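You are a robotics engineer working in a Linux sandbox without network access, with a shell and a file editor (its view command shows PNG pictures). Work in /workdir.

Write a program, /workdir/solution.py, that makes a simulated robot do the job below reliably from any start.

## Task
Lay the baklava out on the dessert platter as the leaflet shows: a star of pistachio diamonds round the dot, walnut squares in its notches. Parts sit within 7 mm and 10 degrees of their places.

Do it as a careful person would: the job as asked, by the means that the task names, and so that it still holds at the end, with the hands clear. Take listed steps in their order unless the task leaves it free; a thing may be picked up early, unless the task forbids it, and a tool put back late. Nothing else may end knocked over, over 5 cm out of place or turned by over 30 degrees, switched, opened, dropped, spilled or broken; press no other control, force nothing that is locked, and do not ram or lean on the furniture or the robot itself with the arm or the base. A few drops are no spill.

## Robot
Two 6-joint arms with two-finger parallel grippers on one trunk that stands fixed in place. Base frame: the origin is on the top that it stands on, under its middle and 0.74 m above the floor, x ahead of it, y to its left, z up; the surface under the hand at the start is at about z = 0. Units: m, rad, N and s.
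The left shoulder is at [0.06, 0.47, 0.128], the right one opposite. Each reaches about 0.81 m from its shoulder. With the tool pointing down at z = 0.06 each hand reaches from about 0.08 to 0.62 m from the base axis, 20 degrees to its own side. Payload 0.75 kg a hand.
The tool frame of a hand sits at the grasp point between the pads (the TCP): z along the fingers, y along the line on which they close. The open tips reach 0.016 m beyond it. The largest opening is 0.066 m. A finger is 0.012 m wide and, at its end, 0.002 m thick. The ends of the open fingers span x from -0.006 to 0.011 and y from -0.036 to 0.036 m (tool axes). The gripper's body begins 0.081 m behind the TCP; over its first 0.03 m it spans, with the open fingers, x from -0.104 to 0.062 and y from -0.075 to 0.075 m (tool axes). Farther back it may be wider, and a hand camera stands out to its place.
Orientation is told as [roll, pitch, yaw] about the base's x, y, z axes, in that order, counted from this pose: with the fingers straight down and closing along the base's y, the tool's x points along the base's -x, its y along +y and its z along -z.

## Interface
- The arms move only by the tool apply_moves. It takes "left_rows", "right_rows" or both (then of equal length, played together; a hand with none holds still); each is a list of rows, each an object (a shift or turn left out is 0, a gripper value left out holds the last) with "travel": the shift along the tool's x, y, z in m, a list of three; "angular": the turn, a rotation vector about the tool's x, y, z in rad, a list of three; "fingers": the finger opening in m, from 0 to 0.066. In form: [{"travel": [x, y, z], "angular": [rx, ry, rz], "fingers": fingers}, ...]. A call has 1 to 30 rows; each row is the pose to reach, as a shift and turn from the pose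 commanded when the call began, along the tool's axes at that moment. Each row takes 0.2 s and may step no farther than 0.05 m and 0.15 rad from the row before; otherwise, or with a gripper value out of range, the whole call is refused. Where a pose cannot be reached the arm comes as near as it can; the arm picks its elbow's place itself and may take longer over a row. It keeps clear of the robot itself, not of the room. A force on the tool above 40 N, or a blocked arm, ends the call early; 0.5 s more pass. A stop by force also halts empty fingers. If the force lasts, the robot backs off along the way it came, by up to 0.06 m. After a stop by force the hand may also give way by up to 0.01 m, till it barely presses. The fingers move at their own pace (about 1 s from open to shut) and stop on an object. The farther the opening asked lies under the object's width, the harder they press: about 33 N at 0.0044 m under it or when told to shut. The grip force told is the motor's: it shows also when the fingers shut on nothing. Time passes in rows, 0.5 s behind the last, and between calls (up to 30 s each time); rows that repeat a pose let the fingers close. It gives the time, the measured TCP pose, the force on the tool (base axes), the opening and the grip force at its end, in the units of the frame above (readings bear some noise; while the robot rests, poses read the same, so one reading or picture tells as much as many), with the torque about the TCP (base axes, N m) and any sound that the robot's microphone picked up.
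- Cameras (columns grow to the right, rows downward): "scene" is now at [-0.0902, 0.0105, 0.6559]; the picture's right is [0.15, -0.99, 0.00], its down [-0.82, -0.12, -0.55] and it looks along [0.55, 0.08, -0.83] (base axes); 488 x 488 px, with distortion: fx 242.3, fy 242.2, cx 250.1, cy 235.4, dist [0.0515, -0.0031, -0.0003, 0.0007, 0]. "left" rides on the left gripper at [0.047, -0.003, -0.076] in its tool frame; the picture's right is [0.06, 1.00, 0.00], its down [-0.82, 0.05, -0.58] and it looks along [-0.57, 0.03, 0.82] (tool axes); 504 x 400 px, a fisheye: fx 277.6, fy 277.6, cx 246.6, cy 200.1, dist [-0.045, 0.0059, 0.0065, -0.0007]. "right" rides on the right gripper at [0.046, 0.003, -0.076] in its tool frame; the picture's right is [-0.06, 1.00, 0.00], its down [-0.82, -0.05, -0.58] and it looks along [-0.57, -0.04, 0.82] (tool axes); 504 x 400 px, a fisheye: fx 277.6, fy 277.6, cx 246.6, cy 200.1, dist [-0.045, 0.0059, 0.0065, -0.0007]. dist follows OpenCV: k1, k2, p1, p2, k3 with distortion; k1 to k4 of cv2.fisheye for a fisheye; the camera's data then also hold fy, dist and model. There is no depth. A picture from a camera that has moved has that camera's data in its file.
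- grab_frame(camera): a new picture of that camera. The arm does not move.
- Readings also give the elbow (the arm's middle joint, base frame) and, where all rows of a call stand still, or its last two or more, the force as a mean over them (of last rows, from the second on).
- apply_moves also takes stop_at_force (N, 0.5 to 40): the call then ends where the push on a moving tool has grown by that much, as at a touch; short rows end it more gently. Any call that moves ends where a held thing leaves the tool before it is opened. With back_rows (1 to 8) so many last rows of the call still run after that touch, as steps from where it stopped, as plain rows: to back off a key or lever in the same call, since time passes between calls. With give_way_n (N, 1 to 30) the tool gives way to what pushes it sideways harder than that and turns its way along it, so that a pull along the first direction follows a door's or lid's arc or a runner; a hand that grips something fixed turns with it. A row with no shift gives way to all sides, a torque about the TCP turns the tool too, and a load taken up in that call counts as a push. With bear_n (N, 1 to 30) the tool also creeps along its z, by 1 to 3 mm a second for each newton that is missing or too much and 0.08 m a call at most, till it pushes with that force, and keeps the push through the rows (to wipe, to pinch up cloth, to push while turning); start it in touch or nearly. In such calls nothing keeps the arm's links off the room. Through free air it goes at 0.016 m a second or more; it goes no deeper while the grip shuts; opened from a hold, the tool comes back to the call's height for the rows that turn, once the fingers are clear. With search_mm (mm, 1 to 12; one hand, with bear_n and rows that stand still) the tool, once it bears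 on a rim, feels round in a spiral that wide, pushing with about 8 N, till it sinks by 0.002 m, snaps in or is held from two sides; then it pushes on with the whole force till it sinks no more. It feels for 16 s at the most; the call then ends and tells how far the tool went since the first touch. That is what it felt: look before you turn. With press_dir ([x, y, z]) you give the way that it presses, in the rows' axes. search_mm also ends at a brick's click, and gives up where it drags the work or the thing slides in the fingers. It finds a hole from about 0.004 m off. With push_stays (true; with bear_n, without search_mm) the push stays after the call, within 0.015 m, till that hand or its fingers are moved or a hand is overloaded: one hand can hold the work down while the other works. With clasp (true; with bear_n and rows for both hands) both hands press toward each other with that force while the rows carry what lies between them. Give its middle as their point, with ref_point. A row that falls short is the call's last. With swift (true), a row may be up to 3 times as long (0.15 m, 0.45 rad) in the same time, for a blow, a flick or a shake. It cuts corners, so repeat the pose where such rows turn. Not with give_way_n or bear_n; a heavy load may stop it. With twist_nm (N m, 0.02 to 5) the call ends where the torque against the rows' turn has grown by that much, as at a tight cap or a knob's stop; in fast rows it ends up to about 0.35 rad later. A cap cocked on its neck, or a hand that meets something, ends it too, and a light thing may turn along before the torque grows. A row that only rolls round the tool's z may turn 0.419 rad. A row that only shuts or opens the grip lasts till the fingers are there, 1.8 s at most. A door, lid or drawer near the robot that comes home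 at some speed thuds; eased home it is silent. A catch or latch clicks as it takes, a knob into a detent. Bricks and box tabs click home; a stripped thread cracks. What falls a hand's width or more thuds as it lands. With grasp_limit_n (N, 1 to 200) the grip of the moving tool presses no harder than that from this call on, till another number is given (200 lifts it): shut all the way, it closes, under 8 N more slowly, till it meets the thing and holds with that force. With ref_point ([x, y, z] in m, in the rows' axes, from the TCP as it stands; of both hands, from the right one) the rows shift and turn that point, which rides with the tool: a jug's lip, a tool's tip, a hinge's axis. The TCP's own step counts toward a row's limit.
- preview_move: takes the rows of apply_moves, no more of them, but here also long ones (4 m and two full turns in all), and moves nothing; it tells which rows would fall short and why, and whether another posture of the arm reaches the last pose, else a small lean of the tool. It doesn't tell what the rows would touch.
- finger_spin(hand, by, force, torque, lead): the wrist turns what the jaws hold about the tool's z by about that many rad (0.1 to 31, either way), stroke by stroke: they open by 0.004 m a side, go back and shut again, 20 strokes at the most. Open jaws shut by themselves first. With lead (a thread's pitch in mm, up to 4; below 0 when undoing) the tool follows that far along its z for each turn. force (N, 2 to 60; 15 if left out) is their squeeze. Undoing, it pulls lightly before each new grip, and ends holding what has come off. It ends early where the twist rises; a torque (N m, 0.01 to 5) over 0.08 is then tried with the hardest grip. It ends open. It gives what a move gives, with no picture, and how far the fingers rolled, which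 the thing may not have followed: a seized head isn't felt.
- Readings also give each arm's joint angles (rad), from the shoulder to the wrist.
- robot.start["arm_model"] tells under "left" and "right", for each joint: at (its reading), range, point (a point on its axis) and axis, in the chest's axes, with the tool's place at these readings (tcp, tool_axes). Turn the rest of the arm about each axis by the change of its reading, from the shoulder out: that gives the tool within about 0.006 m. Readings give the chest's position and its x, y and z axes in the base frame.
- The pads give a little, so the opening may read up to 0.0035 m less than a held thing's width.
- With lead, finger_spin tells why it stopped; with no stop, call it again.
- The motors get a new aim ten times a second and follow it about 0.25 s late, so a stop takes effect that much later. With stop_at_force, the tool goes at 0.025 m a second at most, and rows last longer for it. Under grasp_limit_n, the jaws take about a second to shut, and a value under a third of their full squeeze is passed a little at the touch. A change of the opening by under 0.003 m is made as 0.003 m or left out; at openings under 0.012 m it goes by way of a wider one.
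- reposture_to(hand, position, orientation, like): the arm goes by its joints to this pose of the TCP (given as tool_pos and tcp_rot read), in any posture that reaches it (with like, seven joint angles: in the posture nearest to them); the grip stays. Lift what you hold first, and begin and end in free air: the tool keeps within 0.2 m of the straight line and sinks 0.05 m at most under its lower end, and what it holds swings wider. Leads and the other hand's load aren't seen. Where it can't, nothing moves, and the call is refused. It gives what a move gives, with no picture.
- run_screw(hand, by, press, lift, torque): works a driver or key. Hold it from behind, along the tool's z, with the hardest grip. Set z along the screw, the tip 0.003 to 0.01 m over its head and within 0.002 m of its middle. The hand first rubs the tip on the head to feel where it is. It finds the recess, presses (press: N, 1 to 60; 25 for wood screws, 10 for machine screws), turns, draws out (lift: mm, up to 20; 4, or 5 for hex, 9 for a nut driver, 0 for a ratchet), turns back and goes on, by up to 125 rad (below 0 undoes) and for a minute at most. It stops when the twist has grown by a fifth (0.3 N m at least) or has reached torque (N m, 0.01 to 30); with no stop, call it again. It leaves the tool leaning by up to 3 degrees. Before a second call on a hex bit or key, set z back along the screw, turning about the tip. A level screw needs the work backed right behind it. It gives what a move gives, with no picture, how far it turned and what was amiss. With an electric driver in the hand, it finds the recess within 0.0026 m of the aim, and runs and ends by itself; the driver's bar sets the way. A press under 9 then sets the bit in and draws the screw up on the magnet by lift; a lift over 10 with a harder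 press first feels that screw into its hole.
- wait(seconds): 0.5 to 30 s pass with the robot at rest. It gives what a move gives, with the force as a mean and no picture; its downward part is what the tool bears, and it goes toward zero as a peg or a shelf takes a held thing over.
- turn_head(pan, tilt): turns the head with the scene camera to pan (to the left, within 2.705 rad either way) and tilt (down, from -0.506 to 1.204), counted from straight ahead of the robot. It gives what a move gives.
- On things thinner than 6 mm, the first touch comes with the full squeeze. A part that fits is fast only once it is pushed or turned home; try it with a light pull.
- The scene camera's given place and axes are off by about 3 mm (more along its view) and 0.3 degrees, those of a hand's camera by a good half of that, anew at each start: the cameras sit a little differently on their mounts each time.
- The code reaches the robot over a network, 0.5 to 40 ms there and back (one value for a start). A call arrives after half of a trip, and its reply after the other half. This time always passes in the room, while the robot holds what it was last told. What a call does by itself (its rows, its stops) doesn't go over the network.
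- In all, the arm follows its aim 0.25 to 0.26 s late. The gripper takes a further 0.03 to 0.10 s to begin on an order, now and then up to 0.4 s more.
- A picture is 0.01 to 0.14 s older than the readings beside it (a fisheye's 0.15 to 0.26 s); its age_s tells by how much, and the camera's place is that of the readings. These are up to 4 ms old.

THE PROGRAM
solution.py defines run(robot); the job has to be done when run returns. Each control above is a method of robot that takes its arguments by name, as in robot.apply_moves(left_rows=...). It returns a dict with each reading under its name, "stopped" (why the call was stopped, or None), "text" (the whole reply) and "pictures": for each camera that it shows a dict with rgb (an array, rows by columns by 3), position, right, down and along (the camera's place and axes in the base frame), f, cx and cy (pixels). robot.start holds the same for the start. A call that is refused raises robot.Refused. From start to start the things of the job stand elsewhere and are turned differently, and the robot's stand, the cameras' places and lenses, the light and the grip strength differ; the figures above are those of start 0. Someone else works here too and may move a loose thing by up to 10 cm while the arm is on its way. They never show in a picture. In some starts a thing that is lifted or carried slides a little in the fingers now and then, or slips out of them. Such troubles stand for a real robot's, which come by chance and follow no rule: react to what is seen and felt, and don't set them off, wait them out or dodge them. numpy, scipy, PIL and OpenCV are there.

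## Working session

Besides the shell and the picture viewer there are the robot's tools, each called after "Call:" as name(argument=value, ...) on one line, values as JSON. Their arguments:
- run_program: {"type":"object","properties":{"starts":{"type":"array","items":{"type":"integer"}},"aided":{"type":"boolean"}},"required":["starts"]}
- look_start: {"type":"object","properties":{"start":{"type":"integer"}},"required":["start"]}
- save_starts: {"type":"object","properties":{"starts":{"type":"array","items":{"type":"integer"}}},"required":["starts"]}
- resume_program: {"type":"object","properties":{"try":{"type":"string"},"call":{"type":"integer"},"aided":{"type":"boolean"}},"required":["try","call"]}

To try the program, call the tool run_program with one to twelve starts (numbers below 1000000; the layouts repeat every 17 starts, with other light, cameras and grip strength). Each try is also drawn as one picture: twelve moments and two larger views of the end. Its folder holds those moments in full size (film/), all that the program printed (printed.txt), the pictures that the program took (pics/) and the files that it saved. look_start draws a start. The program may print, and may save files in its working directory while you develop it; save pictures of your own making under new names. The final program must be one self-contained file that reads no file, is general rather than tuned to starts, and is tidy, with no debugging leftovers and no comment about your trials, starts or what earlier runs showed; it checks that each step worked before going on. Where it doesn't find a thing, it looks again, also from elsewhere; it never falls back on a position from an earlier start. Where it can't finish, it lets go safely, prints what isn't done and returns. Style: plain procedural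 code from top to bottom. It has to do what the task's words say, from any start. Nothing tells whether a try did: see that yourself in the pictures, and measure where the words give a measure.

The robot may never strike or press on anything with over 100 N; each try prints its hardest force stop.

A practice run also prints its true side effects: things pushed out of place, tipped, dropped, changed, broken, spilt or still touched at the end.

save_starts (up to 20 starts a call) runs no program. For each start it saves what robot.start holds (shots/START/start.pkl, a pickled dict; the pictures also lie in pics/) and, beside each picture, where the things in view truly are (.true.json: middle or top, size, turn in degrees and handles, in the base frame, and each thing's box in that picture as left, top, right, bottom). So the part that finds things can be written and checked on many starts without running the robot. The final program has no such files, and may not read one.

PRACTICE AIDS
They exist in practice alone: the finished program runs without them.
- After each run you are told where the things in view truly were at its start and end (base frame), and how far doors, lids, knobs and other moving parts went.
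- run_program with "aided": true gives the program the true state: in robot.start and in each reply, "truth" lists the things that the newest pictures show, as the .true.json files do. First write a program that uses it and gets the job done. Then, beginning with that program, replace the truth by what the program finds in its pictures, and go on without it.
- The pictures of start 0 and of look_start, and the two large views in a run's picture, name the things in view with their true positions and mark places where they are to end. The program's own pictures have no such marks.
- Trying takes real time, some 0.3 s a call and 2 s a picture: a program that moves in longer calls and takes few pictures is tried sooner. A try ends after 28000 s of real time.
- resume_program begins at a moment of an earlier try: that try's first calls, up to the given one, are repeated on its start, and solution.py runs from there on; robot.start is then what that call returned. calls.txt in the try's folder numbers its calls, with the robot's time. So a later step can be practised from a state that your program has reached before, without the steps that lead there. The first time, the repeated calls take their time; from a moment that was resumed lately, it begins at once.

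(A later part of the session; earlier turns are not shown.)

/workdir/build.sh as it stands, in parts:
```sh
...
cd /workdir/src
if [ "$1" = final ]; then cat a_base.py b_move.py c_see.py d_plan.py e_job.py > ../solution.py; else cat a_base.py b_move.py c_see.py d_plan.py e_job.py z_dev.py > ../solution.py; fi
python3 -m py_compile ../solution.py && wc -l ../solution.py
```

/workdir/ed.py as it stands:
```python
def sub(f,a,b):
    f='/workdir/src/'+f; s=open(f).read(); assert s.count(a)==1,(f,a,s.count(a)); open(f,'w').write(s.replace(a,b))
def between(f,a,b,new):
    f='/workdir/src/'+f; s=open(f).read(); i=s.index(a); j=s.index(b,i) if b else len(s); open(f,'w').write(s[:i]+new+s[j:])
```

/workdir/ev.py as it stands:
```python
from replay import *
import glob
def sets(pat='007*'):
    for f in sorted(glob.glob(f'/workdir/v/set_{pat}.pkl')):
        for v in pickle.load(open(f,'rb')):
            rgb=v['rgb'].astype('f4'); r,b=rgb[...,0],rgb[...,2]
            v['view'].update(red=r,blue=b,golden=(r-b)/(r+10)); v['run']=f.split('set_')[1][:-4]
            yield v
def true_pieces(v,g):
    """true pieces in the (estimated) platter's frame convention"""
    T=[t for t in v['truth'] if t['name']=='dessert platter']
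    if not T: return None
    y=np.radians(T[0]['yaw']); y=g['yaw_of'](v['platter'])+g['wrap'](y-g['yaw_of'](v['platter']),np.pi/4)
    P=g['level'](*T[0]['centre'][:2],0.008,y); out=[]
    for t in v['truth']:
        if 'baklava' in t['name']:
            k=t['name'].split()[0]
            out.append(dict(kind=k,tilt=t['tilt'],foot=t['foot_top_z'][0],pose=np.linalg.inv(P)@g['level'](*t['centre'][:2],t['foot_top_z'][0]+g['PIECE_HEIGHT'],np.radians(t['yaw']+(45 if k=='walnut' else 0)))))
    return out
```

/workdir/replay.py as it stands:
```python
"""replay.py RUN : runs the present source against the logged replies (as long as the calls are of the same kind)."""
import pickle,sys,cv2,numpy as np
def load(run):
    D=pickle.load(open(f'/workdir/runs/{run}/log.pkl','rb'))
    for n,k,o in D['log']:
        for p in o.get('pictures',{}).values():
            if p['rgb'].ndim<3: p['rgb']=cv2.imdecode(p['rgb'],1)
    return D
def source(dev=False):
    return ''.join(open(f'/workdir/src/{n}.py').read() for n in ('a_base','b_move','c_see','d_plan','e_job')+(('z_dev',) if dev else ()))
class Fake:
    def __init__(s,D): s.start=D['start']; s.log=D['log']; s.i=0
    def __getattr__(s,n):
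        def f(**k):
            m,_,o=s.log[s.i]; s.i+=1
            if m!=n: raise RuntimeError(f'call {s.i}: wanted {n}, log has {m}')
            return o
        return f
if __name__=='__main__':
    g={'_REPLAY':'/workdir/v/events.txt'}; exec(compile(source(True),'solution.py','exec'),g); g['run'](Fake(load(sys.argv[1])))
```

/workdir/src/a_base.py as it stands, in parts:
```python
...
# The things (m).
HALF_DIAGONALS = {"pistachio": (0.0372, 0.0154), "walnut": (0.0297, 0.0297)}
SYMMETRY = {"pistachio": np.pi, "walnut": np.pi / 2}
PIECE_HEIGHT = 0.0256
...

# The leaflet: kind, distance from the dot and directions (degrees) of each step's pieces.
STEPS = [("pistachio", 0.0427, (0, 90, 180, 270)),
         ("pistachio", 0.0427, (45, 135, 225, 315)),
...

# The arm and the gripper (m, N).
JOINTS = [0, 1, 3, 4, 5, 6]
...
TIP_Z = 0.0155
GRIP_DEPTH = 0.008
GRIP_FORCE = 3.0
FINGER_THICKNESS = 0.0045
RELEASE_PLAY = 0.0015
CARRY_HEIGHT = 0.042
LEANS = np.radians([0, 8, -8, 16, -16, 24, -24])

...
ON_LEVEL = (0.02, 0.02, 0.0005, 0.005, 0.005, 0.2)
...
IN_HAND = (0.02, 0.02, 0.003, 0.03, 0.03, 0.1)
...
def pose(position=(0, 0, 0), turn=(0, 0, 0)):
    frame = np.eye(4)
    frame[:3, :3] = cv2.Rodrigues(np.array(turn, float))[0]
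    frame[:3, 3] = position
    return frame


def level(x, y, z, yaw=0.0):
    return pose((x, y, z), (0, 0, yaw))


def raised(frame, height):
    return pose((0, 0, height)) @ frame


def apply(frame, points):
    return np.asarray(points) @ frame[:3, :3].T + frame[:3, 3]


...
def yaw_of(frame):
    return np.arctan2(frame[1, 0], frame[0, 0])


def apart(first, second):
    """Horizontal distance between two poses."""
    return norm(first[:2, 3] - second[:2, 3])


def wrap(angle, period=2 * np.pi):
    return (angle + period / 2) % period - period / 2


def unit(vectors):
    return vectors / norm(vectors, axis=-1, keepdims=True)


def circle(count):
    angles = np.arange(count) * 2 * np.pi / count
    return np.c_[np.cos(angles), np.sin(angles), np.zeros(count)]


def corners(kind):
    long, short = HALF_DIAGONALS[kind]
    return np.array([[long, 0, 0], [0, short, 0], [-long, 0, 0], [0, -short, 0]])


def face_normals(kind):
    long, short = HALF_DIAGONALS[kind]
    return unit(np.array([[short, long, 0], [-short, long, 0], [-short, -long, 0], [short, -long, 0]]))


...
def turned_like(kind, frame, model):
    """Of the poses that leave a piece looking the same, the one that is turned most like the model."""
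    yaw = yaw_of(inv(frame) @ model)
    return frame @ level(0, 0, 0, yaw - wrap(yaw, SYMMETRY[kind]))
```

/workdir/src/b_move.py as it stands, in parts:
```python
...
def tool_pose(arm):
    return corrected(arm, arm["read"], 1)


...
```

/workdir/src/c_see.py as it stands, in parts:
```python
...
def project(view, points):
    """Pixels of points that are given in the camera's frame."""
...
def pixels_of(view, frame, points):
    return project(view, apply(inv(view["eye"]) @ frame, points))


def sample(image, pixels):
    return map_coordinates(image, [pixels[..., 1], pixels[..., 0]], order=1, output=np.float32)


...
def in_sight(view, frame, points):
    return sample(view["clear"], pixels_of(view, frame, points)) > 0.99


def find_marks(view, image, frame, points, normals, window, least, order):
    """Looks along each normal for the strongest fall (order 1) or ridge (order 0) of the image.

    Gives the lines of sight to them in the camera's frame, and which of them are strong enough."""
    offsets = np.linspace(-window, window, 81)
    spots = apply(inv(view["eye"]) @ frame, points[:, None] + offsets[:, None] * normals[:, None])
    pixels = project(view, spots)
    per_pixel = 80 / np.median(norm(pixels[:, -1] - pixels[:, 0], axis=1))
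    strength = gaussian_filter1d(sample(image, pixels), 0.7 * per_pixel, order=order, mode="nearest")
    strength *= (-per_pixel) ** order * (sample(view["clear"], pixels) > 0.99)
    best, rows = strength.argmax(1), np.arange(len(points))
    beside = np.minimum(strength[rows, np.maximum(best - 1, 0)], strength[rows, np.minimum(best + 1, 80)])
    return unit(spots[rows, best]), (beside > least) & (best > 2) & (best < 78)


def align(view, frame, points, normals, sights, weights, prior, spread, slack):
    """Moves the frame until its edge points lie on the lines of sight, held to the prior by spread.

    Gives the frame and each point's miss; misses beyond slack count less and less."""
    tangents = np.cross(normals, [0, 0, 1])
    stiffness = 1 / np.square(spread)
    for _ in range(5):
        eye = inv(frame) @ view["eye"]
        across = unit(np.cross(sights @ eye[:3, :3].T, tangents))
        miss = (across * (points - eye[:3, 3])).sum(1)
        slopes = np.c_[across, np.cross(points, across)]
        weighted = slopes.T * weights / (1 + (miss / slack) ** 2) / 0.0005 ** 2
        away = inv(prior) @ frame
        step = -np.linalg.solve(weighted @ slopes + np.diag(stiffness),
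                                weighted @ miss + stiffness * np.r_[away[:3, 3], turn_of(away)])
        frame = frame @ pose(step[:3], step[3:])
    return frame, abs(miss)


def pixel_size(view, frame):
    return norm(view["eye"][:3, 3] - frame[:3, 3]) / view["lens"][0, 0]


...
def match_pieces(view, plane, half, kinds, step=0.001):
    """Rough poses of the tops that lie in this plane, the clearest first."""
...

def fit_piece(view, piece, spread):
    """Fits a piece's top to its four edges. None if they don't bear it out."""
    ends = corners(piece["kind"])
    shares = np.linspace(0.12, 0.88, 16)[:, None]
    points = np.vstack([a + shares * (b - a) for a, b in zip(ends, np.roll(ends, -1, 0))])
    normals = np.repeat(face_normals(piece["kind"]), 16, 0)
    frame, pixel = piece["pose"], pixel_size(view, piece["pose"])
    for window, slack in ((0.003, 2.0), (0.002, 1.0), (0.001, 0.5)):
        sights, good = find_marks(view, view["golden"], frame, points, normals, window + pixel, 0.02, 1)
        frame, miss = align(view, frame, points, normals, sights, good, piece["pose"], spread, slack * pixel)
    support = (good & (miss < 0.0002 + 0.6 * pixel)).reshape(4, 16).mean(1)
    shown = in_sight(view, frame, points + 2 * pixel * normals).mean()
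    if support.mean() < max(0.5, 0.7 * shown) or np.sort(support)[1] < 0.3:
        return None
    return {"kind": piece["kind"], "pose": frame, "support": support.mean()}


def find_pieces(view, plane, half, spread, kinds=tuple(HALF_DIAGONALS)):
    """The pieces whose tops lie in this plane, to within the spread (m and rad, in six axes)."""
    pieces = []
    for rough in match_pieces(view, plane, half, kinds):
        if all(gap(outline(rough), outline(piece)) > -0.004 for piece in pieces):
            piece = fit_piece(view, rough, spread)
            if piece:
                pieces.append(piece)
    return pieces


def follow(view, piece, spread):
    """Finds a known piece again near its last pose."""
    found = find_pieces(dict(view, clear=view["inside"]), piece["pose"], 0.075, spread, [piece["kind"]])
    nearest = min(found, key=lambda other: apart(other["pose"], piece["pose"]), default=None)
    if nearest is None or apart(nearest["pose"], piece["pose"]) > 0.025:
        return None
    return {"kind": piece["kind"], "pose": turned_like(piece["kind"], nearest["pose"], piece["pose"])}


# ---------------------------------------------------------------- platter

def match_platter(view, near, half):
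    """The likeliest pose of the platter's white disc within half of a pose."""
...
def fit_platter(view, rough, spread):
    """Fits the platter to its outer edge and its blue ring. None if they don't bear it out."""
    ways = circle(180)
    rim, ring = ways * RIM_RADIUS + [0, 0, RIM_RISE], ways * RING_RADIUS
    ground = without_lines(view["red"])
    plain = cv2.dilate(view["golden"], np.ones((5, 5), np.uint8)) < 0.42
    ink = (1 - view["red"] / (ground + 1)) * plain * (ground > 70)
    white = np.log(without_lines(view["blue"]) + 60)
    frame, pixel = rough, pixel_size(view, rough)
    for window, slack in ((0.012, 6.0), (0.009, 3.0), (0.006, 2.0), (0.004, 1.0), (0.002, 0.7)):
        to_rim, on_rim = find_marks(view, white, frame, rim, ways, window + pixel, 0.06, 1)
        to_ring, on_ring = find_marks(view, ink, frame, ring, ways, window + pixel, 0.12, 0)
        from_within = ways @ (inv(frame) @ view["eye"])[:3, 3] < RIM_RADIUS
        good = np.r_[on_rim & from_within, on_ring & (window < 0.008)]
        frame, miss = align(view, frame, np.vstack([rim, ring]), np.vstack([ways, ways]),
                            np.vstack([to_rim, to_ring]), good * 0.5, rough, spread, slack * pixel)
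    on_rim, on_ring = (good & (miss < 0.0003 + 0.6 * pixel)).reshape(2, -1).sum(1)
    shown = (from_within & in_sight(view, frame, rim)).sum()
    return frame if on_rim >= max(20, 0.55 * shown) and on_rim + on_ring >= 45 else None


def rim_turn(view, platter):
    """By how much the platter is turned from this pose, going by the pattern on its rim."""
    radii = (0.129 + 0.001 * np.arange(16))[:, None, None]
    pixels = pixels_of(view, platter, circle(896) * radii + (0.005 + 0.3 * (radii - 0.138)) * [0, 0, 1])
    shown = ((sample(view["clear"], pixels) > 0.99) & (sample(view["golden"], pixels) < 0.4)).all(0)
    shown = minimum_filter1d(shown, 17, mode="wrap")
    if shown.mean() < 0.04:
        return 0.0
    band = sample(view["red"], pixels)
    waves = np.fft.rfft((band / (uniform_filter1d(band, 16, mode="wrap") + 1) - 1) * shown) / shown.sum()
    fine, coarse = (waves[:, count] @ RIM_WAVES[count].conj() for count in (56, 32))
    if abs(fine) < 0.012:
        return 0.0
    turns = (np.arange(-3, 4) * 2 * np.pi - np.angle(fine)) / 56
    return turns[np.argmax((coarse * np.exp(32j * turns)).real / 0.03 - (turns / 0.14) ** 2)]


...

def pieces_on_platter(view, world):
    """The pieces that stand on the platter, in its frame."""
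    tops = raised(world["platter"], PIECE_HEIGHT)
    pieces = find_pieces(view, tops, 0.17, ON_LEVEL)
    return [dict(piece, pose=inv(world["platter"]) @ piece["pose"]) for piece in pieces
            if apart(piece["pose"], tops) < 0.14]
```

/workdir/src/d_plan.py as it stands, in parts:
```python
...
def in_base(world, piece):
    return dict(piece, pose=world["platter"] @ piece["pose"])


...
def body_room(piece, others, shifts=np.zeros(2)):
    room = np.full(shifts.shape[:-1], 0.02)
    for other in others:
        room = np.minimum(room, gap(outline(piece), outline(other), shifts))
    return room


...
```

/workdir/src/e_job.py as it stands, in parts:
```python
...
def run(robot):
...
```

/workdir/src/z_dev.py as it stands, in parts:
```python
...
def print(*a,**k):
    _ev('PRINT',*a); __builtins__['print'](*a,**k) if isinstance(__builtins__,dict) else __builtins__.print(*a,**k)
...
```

View /workdir/v/a.png

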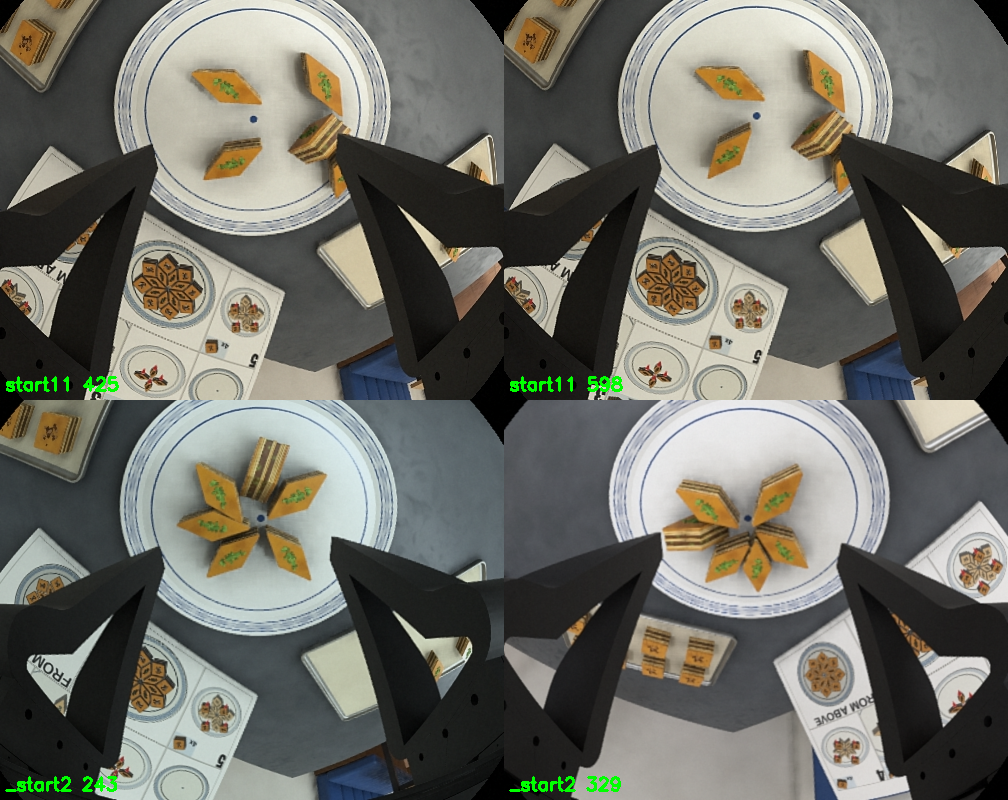

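```bash
cd /workdir && python3 - <<'EOF'
import pickle,numpy as np
for r,c in (('007_start5',510),('007_start15',711)):
    L=pickle.load(open(f'runs/{r}/log.pkl','rb'))['log']
    for i in range(c-3,len(L)):
        n,k,o=L[i]; h='left' if '5' == r[-1] and '15' not in r else 'right'
        print(r,i+1,n,o.get('time_s'),o.get(h+'_tool_pos'),o.get(h+'_width'),len(k.get(h+'_rows',[])),list(o.get('pictures',{})),[(t['centre'],t['tilt']) for t in o.get('truth',[]) if 'pista' in t['name'] and np.hypot(*(np.array(t['centre'][:2])-L[c-1][2][h+'_tool_pos'][:2]))<0.04])
EOF
python3 - <<'EOF'
import cv2,glob,numpy as np
for r in ('007_start5','007_start15'): print(sorted(glob.glob(f'/workdir/runs/{r}/film/*'))[-3:])
EOF
```

```text
007_start5 508 grab_frame None None None 0 ['left'] [([0.505, 0.487, 0.018], 0)]
007_start5 509 apply_moves 759.3 [0.5059, 0.4899, 0.0375] 0.0281 3 [] [([0.504, 0.486, 0.018], 0)]
007_start5 510 apply_moves 761.2 [0.5053, 0.4896, 0.0785] 0.0209 6 [] [([0.5, 0.484, 0.018], 0)]
007_start5 511 apply_moves 762.3 [0.5031, 0.4894, 0.1189] 0.0 3 [] [([0.5, 0.484, 0.018], 0)]
007_start5 512 reposture_to 763.1 [0.5049, 0.4891, 0.1185] 0.0 0 [] [([0.5, 0.484, 0.018], 0)]
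007_start5 513 apply_moves 764.6 [0.5053, 0.489, 0.1386] 0.0 5 [] [([0.5, 0.484, 0.018], 0)]
007_start15 709 apply_moves 956.0 [0.3625, -0.0391, 0.0451] 0.0397 3 [] [([0.396, -0.025, 0.022], 0), ([0.359, -0.038, 0.022], 0)]
007_start15 710 apply_moves 958.2 [0.3625, -0.0392, 0.045] 0.0282 3 [] [([0.396, -0.025, 0.022], 0), ([0.36, -0.039, 0.022], 0)]
007_start15 711 apply_moves 960.0 [0.362, -0.0397, 0.0872] 0.0157 6 [] [([0.396, -0.025, 0.022], 0), ([0.359, -0.037, 0.022], 0)]
007_start15 712 apply_moves 961.1 [0.362, -0.0411, 0.1238] 0.0 3 [] [([0.396, -0.025, 0.022], 0), ([0.359, -0.037, 0.022], 0)]
007_start15 713 reposture_to 961.8 [0.3621, -0.0406, 0.125] 0.0 0 [] [([0.396, -0.025, 0.022], 0), ([0.359, -0.037, 0.022], 0)]
007_start15 714 apply_moves 963.4 [0.3614, -0.0415, 0.1418] 0.0 5 [] [([0.396, -0.025, 0.022], 0), ([0.359, -0.037, 0.022], 0)]
['/workdir/runs/007_start5/film/09_557s.png', '/workdir/runs/007_start5/film/10_656s.png', '/workdir/runs/007_start5/film/11_765s.png']
['/workdir/runs/007_start15/film/09_731s.png', '/workdir/runs/007_start15/film/10_855s.png', '/workdir/runs/007_start15/film/11_963s.png']
```

View /workdir/runs/007_start5/film.png

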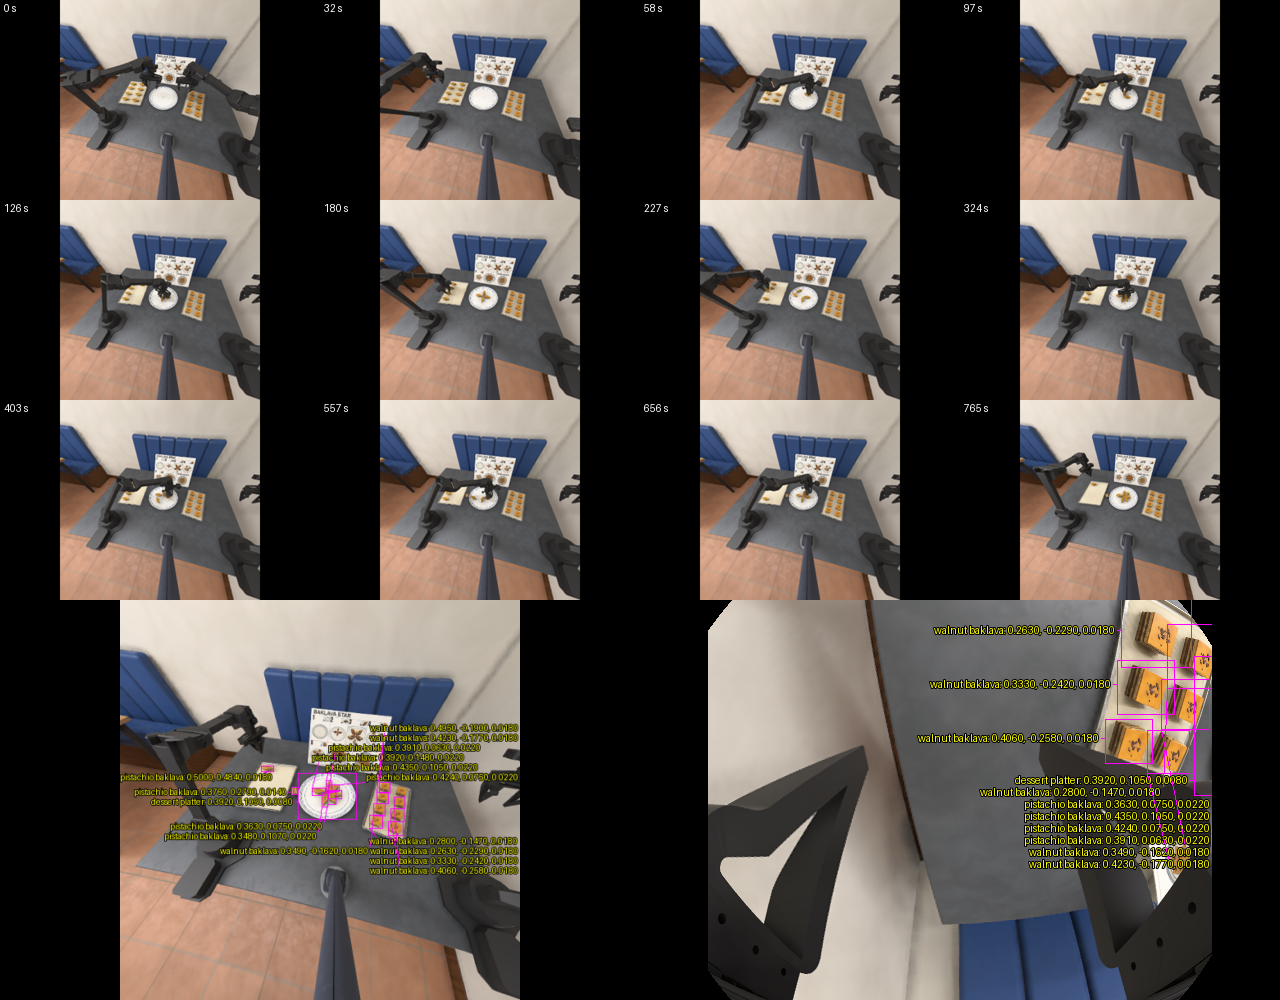

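```bash
cd /workdir && python3 - <<'EOF'
import pickle,numpy as np
L=pickle.load(open('runs/007_start5/log.pkl','rb'))['log']
for i,(n,k,o) in enumerate(L):
    h=[t for t in o.get('truth',[]) if 'pista' in t['name'] and t['foot_top_z'][0]<0.002]
    if h: print(i+1,h); break
import subprocess
print(subprocess.run(f"awk '$1>={i-8} && $1<={i+4}' runs/007_start5/events.txt | cut -c1-150",shell=True,capture_output=True,text=True).stdout)
EOF
awk '$1>=100 && $1<=130' runs/007_start5/events.txt | cut -c1-150
```

```text
366 [{'name': 'pistachio baklava', 'centre': [0.376, 0.279, 0.014], 'size': [0.071, 0.029, 0.028], 'yaw': -158.0, 'tilt': 90, 'foot_top_z': [-0.013, 0.041]}]
357 travel left True goal [427.7, 67.7, 19.7] err [1.3, -2.1, 5.8] rot [-0.4, -0.3, 0.0] w 0.0284 t 523.5
358 travel left True goal [427.7, 67.7, 19.7] err [1.3, -2.2, 5.8] rot [-0.7, -0.6, -0.1] w 0.0284 t 524.9
359 follow [424.0, 74.6, 39.0] moved [-0.0, -0.0, 0.2] rot [0.0, 0.6, 0.0] n [0.1, 0.7]
359 measure_platter left True [390.6, 105.6, 8.0] yaw 0.7 tilt [1.0, -0.3] drop -0.2
360 travel left True goal [427.7, 67.3, 25.5] err [0.4, -0.4, 0.3] rot [-0.2, -0.5, 0.0] w 0.0281 t 526.3
361 travel left True goal [427.7, 67.3, 19.5] err [0.7, -0.7, 5.9] rot [-0.5, -0.3, -0.3] w 0.0284 t 527.7
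362 travel left True goal [427.7, 67.3, 19.5] err [0.8, -0.8, 5.9] rot [-0.5, -0.2, -0.0] w 0.0284 t 529.0
363 travel left True goal [427.7, 67.3, 19.5] err [0.7, -0.7, 5.9] rot [-0.6, -0.5, -0.2] w 0.0284 t 530.4
364 follow [423.2, 75.8, 39.2] moved [-0.1, 0.1, 0.2] rot [-0.1, 0.6, -0.1] n [0.1, 0.7]
364 measure_platter left True [390.8, 105.7, 8.0] yaw 0.7 tilt [1.0, -0.3] drop -0.3
364 put_down False
365 travel left True goal [428.3, 66.6, 46.6] err [-2.2, 1.8, -7.5] rot [0.6, 0.6, 0.2] w 0.0281 t 532.3
367 travel left True goal [358.5, 481.5, 37.5] err [3.7, 0.4, -4.0] rot [0.1, 0.0, 0.1] w 0.0281 t 539.2
368 travel left True goal [358.5, 481.5, 37.5] err [-0.4, -0.5, -1.9] rot [-0.2, 0.4, -0.3] w 0.0281 t 540.5
369 travel left True goal [358.5, 481.5, 37.5] err [1.5, 0.9, -0.6] rot [0.2, -0.3, 0.2] w 0.0281 t 541.7

100 follow [357.0, 478.1, 29.8] moved [-0.3, 1.2, -4.9] rot [-0.1, 0.2, 0.6] n [0.2, 0.1]
101 travel left True goal [358.4, 481.7, 37.2] err [-0.4, -1.2, 0.1] rot [-0.1, 0.0, -0.3] w 0.0439 t 175.5
102 follow [356.7, 478.3, 30.0] moved [-0.3, 0.2, 0.2] rot [0.0, 0.1, -0.3] n [0.3, 0.1]
103 travel left True goal [358.1, 481.8, 37.4] err [0.2, -0.0, -0.5] rot [-0.1, 0.1, 0.2] w 0.0439 t 176.9
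104 set_fingers 0.0000 -> 0.0281 at [358.9, 482.1, 37.0]
105 travel left True goal [358.9, 482.1, 79.0] err [-0.0, -0.0, 0.2] rot [-0.1, 0.1, 0.1] w 0.0281 t 181.8
105 pick True
106 travel left True goal [424.7, 73.4, 83.1] err [0.8, 1.1, 2.0] rot [0.1, -0.3, 0.2] w 0.0281 t 187.1
107 follow [423.8, 78.0, 77.8] moved [-0.3, -0.0, 0.1] rot [0.2, -0.5, -0.1] n [-0.8, -0.3]
107 measure_platter left True [390.7, 105.4, 8.0] yaw 0.4 tilt [0.9, -0.3] drop -0.1
108 travel left True goal [424.0, 72.2, 53.0] err [0.6, 0.5, -0.3] rot [0.2, -0.0, -0.0] w 0.0281 t 190.3
109 follow [422.5, 76.6, 46.1] moved [-0.2, 0.5, 0.8] rot [0.4, -0.2, 0.0] n [-0.2, -0.6]
109 measure_platter left True [390.6, 106.0, 8.0] yaw 0.5 tilt [0.9, -0.3] drop 0.1
110 travel left True goal [424.2, 72.5, 39.8] err [0.4, -0.2, 1.0] rot [0.2, 0.0, -0.2] w 0.0281 t 192.0
111 follow [422.4, 76.5, 35.2] moved [-0.1, 0.3, 1.0] rot [0.4, -0.0, -0.1] n [0.0, -0.6]
111 measure_platter left True [390.8, 106.0, 8.0] yaw 0.6 tilt [1.0, -0.3] drop -0.0
112 travel left True goal [424.6, 72.4, 38.8] err [0.1, -0.3, 1.2] rot [-0.1, -0.3, -0.2] w 0.0281 t 193.5
113 follow [422.4, 76.2, 35.4] moved [-0.0, 0.1, 1.1] rot [0.4, 0.2, -0.2] n [-0.1, -0.3]
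113 measure_platter left True [390.6, 105.9, 8.0] yaw 0.6 tilt [1.0, -0.3] drop 0.1
114 travel left True goal [424.4, 72.1, 37.8] err [0.6, -0.3, 1.0] rot [-0.2, -0.2, 0.1] w 0.0281 t 194.9
115 follow [422.6, 76.1, 35.1] moved [-0.1, 0.1, 0.9] rot [0.4, 0.2, -0.4] n [-0.1, -0.2]
115 measure_platter left True [390.7, 105.7, 8.0] yaw 0.6 tilt [1.0, -0.4] drop 0.0
116 travel left True goal [424.6, 71.8, 36.9] err [0.4, -0.0, 1.9] rot [-0.1, -0.2, -0.1] w 0.0281 t 196.4
117 travel left True goal [424.6, 71.8, 36.9] err [0.5, -0.9, 1.8] rot [-0.2, -0.2, -0.1] w 0.0281 t 197.6
118 travel left True goal [424.6, 71.8, 36.9] err [-0.6, 0.4, 1.7] rot [-0.0, 0.0, -0.1] w 0.0281 t 198.7
119 follow [421.6, 76.5, 35.3] moved [-0.0, -0.1, 0.4] rot [0.4, 0.1, -0.1] n [0.1, -0.4]
119 measure_platter left True [390.3, 106.4, 8.0] yaw 0.6 tilt [0.9, -0.5] drop 0.1
120 travel left True goal [424.2, 72.6, 36.5] err [-0.0, -0.5, 1.4] rot [-0.1, 0.2, 0.0] w 0.0281 t 200.2
121 follow [421.8, 76.4, 35.1] moved [-0.0, 0.1, 0.5] rot [0.5, -0.0, -0.2] n [0.1, -0.4]
121 measure_platter left True [390.7, 105.9, 8.0] yaw 0.6 tilt [1.0, -0.3] drop 0.0
122 travel left True goal [424.6, 72.0, 36.0] err [0.1, -0.4, 2.2] rot [-0.1, 0.0, -0.2] w 0.0281 t 201.6
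123 travel left True goal [424.6, 72.0, 36.0] err [0.4, -0.4, 1.1] rot [-0.3, -0.2, 0.2] w 0.0281 t 202.8
124 follow [422.5, 75.9, 35.1] moved [-0.1, 0.0, 0.8] rot [0.3, 0.1, -0.0] n [-0.1, -0.0]
124 measure_platter left True [390.6, 106.1, 8.0] yaw 0.6 tilt [1.0, -0.3] drop 0.1
125 travel left True goal [424.6, 72.2, 35.2] err [0.6, -0.8, 1.5] rot [-0.1, -0.2, 0.1] w 0.0281 t 204.2
126 travel left True goal [424.6, 72.2, 35.2] err [0.7, -0.8, 1.3] rot [-0.2, -0.3, 0.1] w 0.0281 t 205.4
127 travel left True goal [424.6, 72.2, 35.2] err [0.3, -0.3, 0.5] rot [-0.2, -0.3, 0.1] w 0.0281 t 206.5
128 follow [422.4, 76.1, 34.9] moved [0.1, -0.1, 1.2] rot [0.2, 0.3, -0.0] n [-0.0, 0.0]
128 measure_platter left False [390.6, 106.1, 8.0] yaw 0.6 tilt [1.0, -0.3] drop 0.1
129 travel left True goal [424.8, 71.9, 77.7] err [-0.9, 1.0, -1.9] rot [0.5, 0.4, 0.2] w 0.0281 t 208.6
130 travel left True goal [366.9, 136.1, 208.4] err [0.6, -0.8, -1.7] rot [0.1, 0.1, 0.0] w 0.0281 t 211.2
```

```bash
cd /workdir && python3 - <<'EOF'
from ed import *
between('c_see.py','def find_marks','def align','''def profiles(view, image, frame, points, normals, window, order):
    """How much the image falls (order 1) or how high it is (order 0) along each normal.

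    Also gives the lines of sight to these spots, in the camera's frame."""
    offsets = np.linspace(-window, window, 81)
    spots = apply(inv(view["eye"]) @ frame, points[:, None] + offsets[:, None] * normals[:, None])
    pixels = project(view, spots)
    per_pixel = 80 / np.median(norm(pixels[:, -1] - pixels[:, 0], axis=1))
    strength = gaussian_filter1d(sample(image, pixels), 0.7 * per_pixel, order=order, mode="nearest")
    strength *= (-per_pixel) ** order * (sample(view["clear"], pixels) > 0.99)
    return np.maximum(strength, 0), unit(spots)


def peaks_of(strength, sights, least, weights=1.0):
    """The line of sight to each profile's peak, and whether that is strong enough."""
    best, rows = (strength * weights).argmax(1), np.arange(len(strength))
    beside = np.minimum(strength[rows, np.maximum(best - 1, 0)], strength[rows, np.minimum(best + 1, 80)])
    return sights[rows, best], (beside > least) & (best > 2) & (best < 78)


''')
sub('c_see.py','''        sights, good = find_marks(view, view["golden"], frame, points, normals, window + pixel, 0.02, 1)
''','''        facing = (((inv(frame) @ view["eye"])[:3, 3] - points) * normals).sum(1, keepdims=True) > 0
        feet = points - facing * [0, 0, PIECE_HEIGHT]
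        at_foot = profiles(view, view["golden"], frame, feet, normals, window + pixel, 1)[0]
        at_top = profiles(view, view["golden"], frame, points, normals, window + pixel, 1)
        sights, good = peaks_of(*at_top, 0.02, 0.02 + at_foot)
''')
sub('c_see.py','''find_marks(view, white, frame, rim, ways, window + pixel, 0.06, 1)''','''peaks_of(*profiles(view, white, frame, rim, ways, window + pixel, 1), 0.06)''')
sub('c_see.py','''find_marks(view, ink, frame, ring, ways, window + pixel, 0.12, 0)''','''peaks_of(*profiles(view, ink, frame, ring, ways, window + pixel, 0), 0.12)''')
EOF
cat > e2.py <<'EOF'
from ev import *
exec(source())
import collections
O=collections.defaultdict(list)
for v in sets():
    if not v['ok']: continue
    T=true_pieces(v,globals())
    for t in T or []:
        if abs(t['foot']-0.008)<0.0005 and t['tilt']<1 and norm(t['pose'][:2,3])<0.11:
            P=v['platter']@t['pose']
            if in_sight(v['view'],P,corners(t['kind'])*0.7).mean()<0.7: continue
            f=fit_piece(dict(v['view'],clear=v['view']['clear']),dict(t,pose=P),(0.02,0.02,0.02,0.005,0.005,0.2))
            if f and f['support']>0.75:
                h=v['view']['eye'][2,3]-P[2,3]
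                O[v['run']].append((h*1000,(f['pose'][2,3]-P[2,3])*1000,apart(P,tool_pose(v['arm']))<0.012 and v['arm']['opening']<0.03))
for r,o in O.items():
    o=np.array(o); print(r)
    for lo,hi in ((60,100),(100,150),(150,230),(230,330)):
        for held in (0,1):
            m=(o[:,0]>lo)&(o[:,0]<hi)&(o[:,2]==held)
            if m.any(): print('  ',lo,hi,'held' if held else '',m.sum(),'h',o[m,0].mean().round(),'dz',np.median(o[m,1]).round(2),'sd',o[m,1].std().round(2),'half width excess mm',(np.median(o[m,1]/o[m,0])*14.25).round(2))
EOF
python3 e2.py
```

```text
007_start11
   60 100  78 h 83.0 dz 0.79 sd 0.59 half width excess mm 0.13
   60 100 held 11 h 78.0 dz 0.66 sd 0.58 half width excess mm 0.11
   100 150  67 h 120.0 dz 1.41 sd 2.51 half width excess mm 0.17
   150 230  33 h 215.0 dz 3.6 sd 1.87 half width excess mm 0.24
   230 330  85 h 251.0 dz 2.15 sd 2.38 half width excess mm 0.12
007_start15
   60 100  116 h 80.0 dz 1.81 sd 1.0 half width excess mm 0.33
   60 100 held 11 h 83.0 dz 1.93 sd 0.68 half width excess mm 0.33
   100 150  51 h 121.0 dz 2.12 sd 1.57 half width excess mm 0.26
   230 330  80 h 244.0 dz 4.01 sd 2.52 half width excess mm 0.23
007_start2
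   60 100  68 h 85.0 dz 1.69 sd 1.66 half width excess mm 0.27
   60 100 held 7 h 86.0 dz 2.13 sd 0.99 half width excess mm 0.36
   100 150  51 h 127.0 dz 3.79 sd 1.23 half width excess mm 0.42
   150 230  42 h 225.0 dz 3.53 sd 3.62 half width excess mm 0.22
   230 330  100 h 251.0 dz 8.99 sd 5.44 half width excess mm 0.51
007_start5
   60 100  64 h 83.0 dz 0.96 sd 0.74 half width excess mm 0.17
   60 100 held 18 h 82.0 dz 1.03 sd 0.94 half width excess mm 0.18
   100 150  27 h 125.0 dz 1.1 sd 1.3 half width excess mm 0.13
   230 330  65 h 251.0 dz 0.28 sd 2.49 half width excess mm 0.02
```

```bash
cd /workdir && cp -r src src_007 && python3 - <<'EOF'
from ed import *
sub('a_base.py','(0.0372, 0.0154)','(0.0377, 0.0156)')
sub('a_base.py','''
# The leaflet: kind''','''RIM_WAVES_TURN = np.radians(-0.6)

# The leaflet: kind''')
sub('a_base.py','''GRIP_DEPTH = 0.008
GRIP_FORCE = 3.0
FINGER_THICKNESS = 0.0045
RELEASE_PLAY = 0.0015
CARRY_HEIGHT = 0.042
''','''TIP_THICKNESS = 0.002
FINGER_TAPER = 0.35
GRIP_DEPTH = 0.0062
GRIP_FORCE = 3.0
LEAST_PLAY = 0.0013
CARRY_HEIGHT = 0.042
LINE_UP_HEIGHT = 0.012
''')
sub('a_base.py','''# The arm and the gripper''','''# The fingers need more room than the leaflet's gaps, so the star is laid a little loose (m, rad).
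LOOSENESS = 0.0015
MOST_SHIFT = 0.004
BODY_ROOM = 0.003
FINGER_ROOM = 0.0027
PLACE_TOLERANCE = (0.006, np.radians(8))

# The arm and the gripper''')
sub('c_see.py','''    pixels = pixels_of(view, platter, circle(896) * radii + (0.005 + 0.3 * (radii - 0.138)) * [0, 0, 1])
''','''    points = circle(896) * radii + (0.005 + 0.3 * (radii - 0.138)) * [0, 0, 1]
    pixels = pixels_of(view, platter @ level(0, 0, 0, RIM_WAVES_TURN), points)
''')
between('c_see.py','def fit_piece','# ---------------------------------------------------------------- platter','''def fit_piece(view, piece, spread):
    """Fits a piece's top to its edges, and tells which share of them bears that out and which is in sight.

    Where a side face shows, the edge at its foot helps to tell the top's edge from other ones."""
    ends = corners(piece["kind"])
    shares = np.linspace(0.12, 0.88, 16)[:, None]
    points = np.vstack([a + shares * (b - a) for a, b in zip(ends, np.roll(ends, -1, 0))])
    normals = np.repeat(face_normals(piece["kind"]), 16, 0)
    frame, pixel = piece["pose"], pixel_size(view, piece["pose"])
    for window, slack in ((0.003, 2.0), (0.002, 1.0), (0.001, 0.5)):
        facing = (((inv(frame) @ view["eye"])[:3, 3] - points) * normals).sum(1, keepdims=True) > 0
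        feet = points - facing * [0, 0, PIECE_HEIGHT]
        at_foot = profiles(view, view["golden"], frame, feet, normals, window + pixel, 1)[0]
        at_top = profiles(view, view["golden"], frame, points, normals, window + pixel, 1)
        sights, good = peaks_of(*at_top, 0.02, 0.02 + at_foot)
        frame, miss = align(view, frame, points, normals, sights, good, piece["pose"], spread, slack * pixel)
    support = (good & (miss < 0.0002 + 0.7 * pixel)).reshape(4, 16).mean(1)
    pinned = min(support[0::2].max(), support[1::2].max()) > 0.35 and looks_like_top(view, piece["kind"], frame)
    return {"kind": piece["kind"], "pose": frame, "support": support.mean() * pinned,
            "shown": in_sight(view, frame, points + 2 * pixel * normals).mean()}


def looks_like_top(view, kind, frame):
    """Whether what shows of a top's margin has the colour of the crust."""
    ends = corners(kind) * 0.78
    pixels = pixels_of(view, frame, np.linspace(ends, np.roll(ends, -1, 0), 12).reshape(-1, 3))
    golden = sample(view["golden"], pixels)[sample(view["clear"], pixels) > 0.99]
    return len(golden) > 8 and np.percentile(golden, 25) > 0.55


def find_pieces(view, plane, half, spread, known=()):
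    """The pieces whose tops lie in this plane, to within the spread; the known ones are tried as well."""
    seeds = [*known, *match_pieces(view, plane, half, HALF_DIAGONALS)]
    pieces = []
    for piece in sorted((fit_piece(view, seed, spread) for seed in seeds), key=lambda fit: -fit["support"]):
        if piece["support"] > max(0.4, 0.65 * piece["shown"]) and body_room(piece, pieces) > -0.003:
            pieces.append(piece)
    return pieces


def follow(view, piece, spread, least):
    """Finds a known piece again near its last pose, if this share of its edges bears it out."""
    view = dict(view, clear=view["inside"])
    seeds = [seed for seed in match_pieces(view, piece["pose"], 0.075, [piece["kind"]])
             if apart(seed["pose"], piece["pose"]) < 0.025]
    best = max((fit_piece(view, seed, spread) for seed in [piece, *seeds[:3]]), key=lambda fit: fit["support"])
    if best["support"] < least:
        return None
    return dict(best, pose=turned_like(piece["kind"], best["pose"], piece["pose"]))


''')
between('c_see.py','def pieces_on_platter',None,'''def pieces_on_platter(view, world):
    """The pieces that stand on the platter, in its frame. One that was known there before and can't be
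    measured now still counts while its crust shows."""
    tops = raised(world["platter"], PIECE_HEIGHT)
    known = [in_base(world, piece) for piece in world["laid"]]
    pieces = [piece for piece in find_pieces(view, tops, 0.17, ON_LEVEL, known) if apart(piece["pose"], tops) < 0.14]
    pieces += [piece for piece in known
               if body_room(piece, pieces) > -0.003 and looks_like_top(view, piece["kind"], piece["pose"])]
    return [dict(piece, pose=inv(world["platter"]) @ piece["pose"]) for piece in pieces]


''')
EOF
cat > e3.py <<'EOF'
from ev import *
exec(source())
import collections,time
pat=sys.argv[1] if len(sys.argv)>1 else '007*'
miss=collections.defaultdict(list); false=collections.defaultdict(list); E=[]; H=[]; hm=[]; lv=collections.defaultdict(list); sup=[]; t0=time.time(); ns=0
for v in sets(pat):
    if not v['ok']: continue
    v['platter']=v['platter']@level(0,0,0,rim_turn(v['view'],v['platter']))
    T=true_pieces(v,globals())
    if not T: continue
    if v['arm']['read'][2,3]>0.14 and v['arm']['opening']>0.06:
        ns+=1
        F=pieces_on_platter(v['view'],dict(platter=v['platter'],laid=[]))
        for t in T:
            if abs(t['foot']-0.008)<0.0015 and t['tilt']<3 and norm(t['pose'][:2,3])<0.12 and not any(o['foot']>0.012 and apart(o['pose'],t['pose'])<0.04 for o in T):
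                f=[f for f in F if f['kind']==t['kind'] and apart(f['pose'],t['pose'])<0.004]
                if not f: miss[(v['run'][4:],*(t['pose'][:2,3]*100).round().tolist())].append(v['i']); continue
                q=f[0]['pose']; E.append([*((q-t['pose'])[:2,3]*1000),np.degrees(wrap(yaw_of(q)-yaw_of(t['pose']),np.pi/2))]); sup.append(f[0]['support'])
                P=v['platter']@q; e=corners(t['kind'])*0.78
                lv[v['run']].append(np.percentile(sample(v['view']['golden'],pixels_of(v['view'],P,np.linspace(e,np.roll(e,-1,0),12).reshape(-1,3))),25))
        for f in F:
            if not any(f['kind']==t['kind'] and apart(f['pose'],t['pose'])<0.004 for t in T): false[(v['run'][4:],f['kind'][0],*(f['pose'][:2,3]*100).round().tolist())].append((v['i'],round(f['support'],2)))
    elif v['arm']['opening']<0.03 and v['i']%2:
        tp=inv(v['platter'])@tool_pose(v['arm']); t=min(T,key=lambda t:norm((t['pose']-tp)[:3,3]))
        if t['tilt']>3: continue
        P=v['platter']@t['pose']; f=follow(v['view'],dict(t,pose=P@pose((0.001,-0.001,0.001))),IN_HAND,0.35)
        if f is None: hm.append((v['run'][4:],v['i']))
        else: H.append([*((f['pose']-P)[:3,3]*1000),f['support']])
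E=np.array(E); H=np.array(H)
print(ns,len(E),'sd',E.std(0).round(2),'mean',E.mean(0).round(2),'max',abs(E).max(0).round(1),'support',np.percentile(sup,[1,10,50]).round(2))
print('miss',dict(miss)); print('false',dict(false)); print({k:np.percentile(x,[2,50]).round(2).tolist() for k,x in lv.items()})
print('held',len(H),'miss',hm,'mean',H.mean(0).round(2),'sd',H.std(0).round(2),'max',abs(H).max(0).round(1),np.percentile(H[:,3],[1,10,50]).round(2),time.time()-t0)
EOF
python3 e3.py
```

```text
108 396 sd [0.64 0.59 0.65] mean [ 0.16 -0.27 -0.02] max [2.3 1.7 2.4] support [0.59 0.8  0.98]
miss {('start11', -9.0, 4.0): [197], ('start11', -3.0, 10.0): [425, 477, 527, 579, 598, 615, 631, 647], ('start15', 4.0, 2.0): [338], ('start15', 0.0, 5.0): [381]}
false {('start2', 'p', -4.0, 1.0): [(672, np.float64(0.98)), (677, np.float64(1.0)), (682, np.float64(0.98)), (687, np.float64(1.0)), (692, np.float64(1.0)), (697, np.float64(0.98)), (702, np.float64(0.97)), (707, np.float64(1.0)), (712, np.float64(1.0)), (717, np.float64(1.0)), (722, np.float64(1.0)), (727, np.float64(1.0)), (732, np.float64(1.0)), (737, np.float64(1.0))]}
{'007_start11': [0.26, 0.73], '007_start15': [0.7, 0.73], '007_start2': [0.63, 0.68], '007_start5': [0.67, 0.7]}
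held 201 miss [('start11', 371), ('start11', 373), ('start11', 375), ('start11', 379), ('start11', 383), ('start11', 387), ('start11', 391), ('start11', 395), ('start11', 399), ('start11', 403), ('start11', 911), ('start11', 925), ('start11', 945), ('start11', 949), ('start11', 955), ('start11', 961), ('start15', 293), ('start15', 297), ('start15', 469), ('start15', 475), ('start15', 559), ('start15', 573), ('start15', 577), ('start15', 579), ('start15', 581), ('start15', 617), ('start15', 623), ('start15', 627), ('start15', 631), ('start15', 635), ('start15', 637), ('start15', 639), ('start15', 641), ('start15', 693), ('start15', 695), ('start2', 89), ('start2', 97), ('start2', 161), ('start2', 165), ('start2', 169), ('start2', 183), ('start2', 361), ('start2', 363), ('start2', 367), ('start2', 373), ('start2', 375), ('start2', 395), ('start2', 407), ('start2', 427), ('start2', 437), ('start2', 447), ('start2', 521), ('start2', 533), ('start2', 553), ('start2', 571)] mean [-0.03  0.13  0.4   0.88] sd [1.06 0.94 1.03 0.08] max [10.6  4.7  3.5  1. ] [0.67 0.8  0.91] 158.2722430229187
```

```bash
cd /workdir && cat > d2.py <<'EOF'
from ev import *
exec(source())
want={('start11',371),('start11',911),('start15',293),('start15',573),('start2',89),('start2',161),('start2',395),('start2',521)}
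ims=[]
for v in sets():
    if (v['run'][4:],v['i']) not in want: continue
    T=true_pieces(v,globals()); tp=inv(v['platter'])@tool_pose(v['arm']); t=min(T,key=lambda t:norm((t['pose']-tp)[:3,3]))
    P=v['platter']@t['pose']; view=dict(v['view'],clear=v['view']['inside'])
    llt=looks_like_top; looks_like_top=lambda *a:True
    f=fit_piece(view,dict(t,pose=P),IN_HAND); looks_like_top=llt
    e=corners(t['kind'])*0.78; px=pixels_of(view,f['pose'],np.linspace(e,np.roll(e,-1,0),12).reshape(-1,3))
    print(v['run'],v['i'],round(f['support'],2),np.percentile(sample(view['golden'],px),[10,25,50,75]).round(2),((f['pose']-P)[:3,3]*1000).round(1),v['arm']['opening'])
    im=v['rgb'][...,::-1].copy(); e=corners(t['kind'])
    for p in pixels_of(view,f['pose'],np.linspace(e,np.roll(e,-1,0),8).reshape(-1,3)): cv2.circle(im,tuple(p.round().astype(int)),1,(255,0,0),-1)
    ims.append(im[:300,100:400])
cv2.imwrite('v/a.png',np.vstack([np.hstack(ims[:4]),np.hstack(ims[4:])]))
EOF
python3 d2.py
```

```text
007_start11 371 0.8 [0.22 0.36 0.67 0.75] [-0.1  1.4  0.3] 0.0278
007_start11 911 0.91 [0.19 0.29 0.36 0.49] [-1.2 -0.4  1. ] 0.0281
007_start15 293 0.92 [0.25 0.42 0.61 0.77] [ 0.8 -0.2  2.9] 0.0278
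007_start15 573 0.88 [0.29 0.37 0.59 0.73] [-0.1  0.3  1.8] 0.0282
007_start2 89 0.89 [0.52 0.54 0.57 0.63] [-0.6  0.7  1. ] 0.0281
007_start2 161 0.91 [0.48 0.55 0.68 0.71] [ 0.6 -0.2 -1.3] 0.0278
007_start2 395 0.66 [0.52 0.54 0.61 0.72] [-1.5  0.3  2.3] 0.0281
007_start2 521 0.75 [0.49 0.54 0.57 0.59] [-1.8  3.   2.3] 0.0281
```

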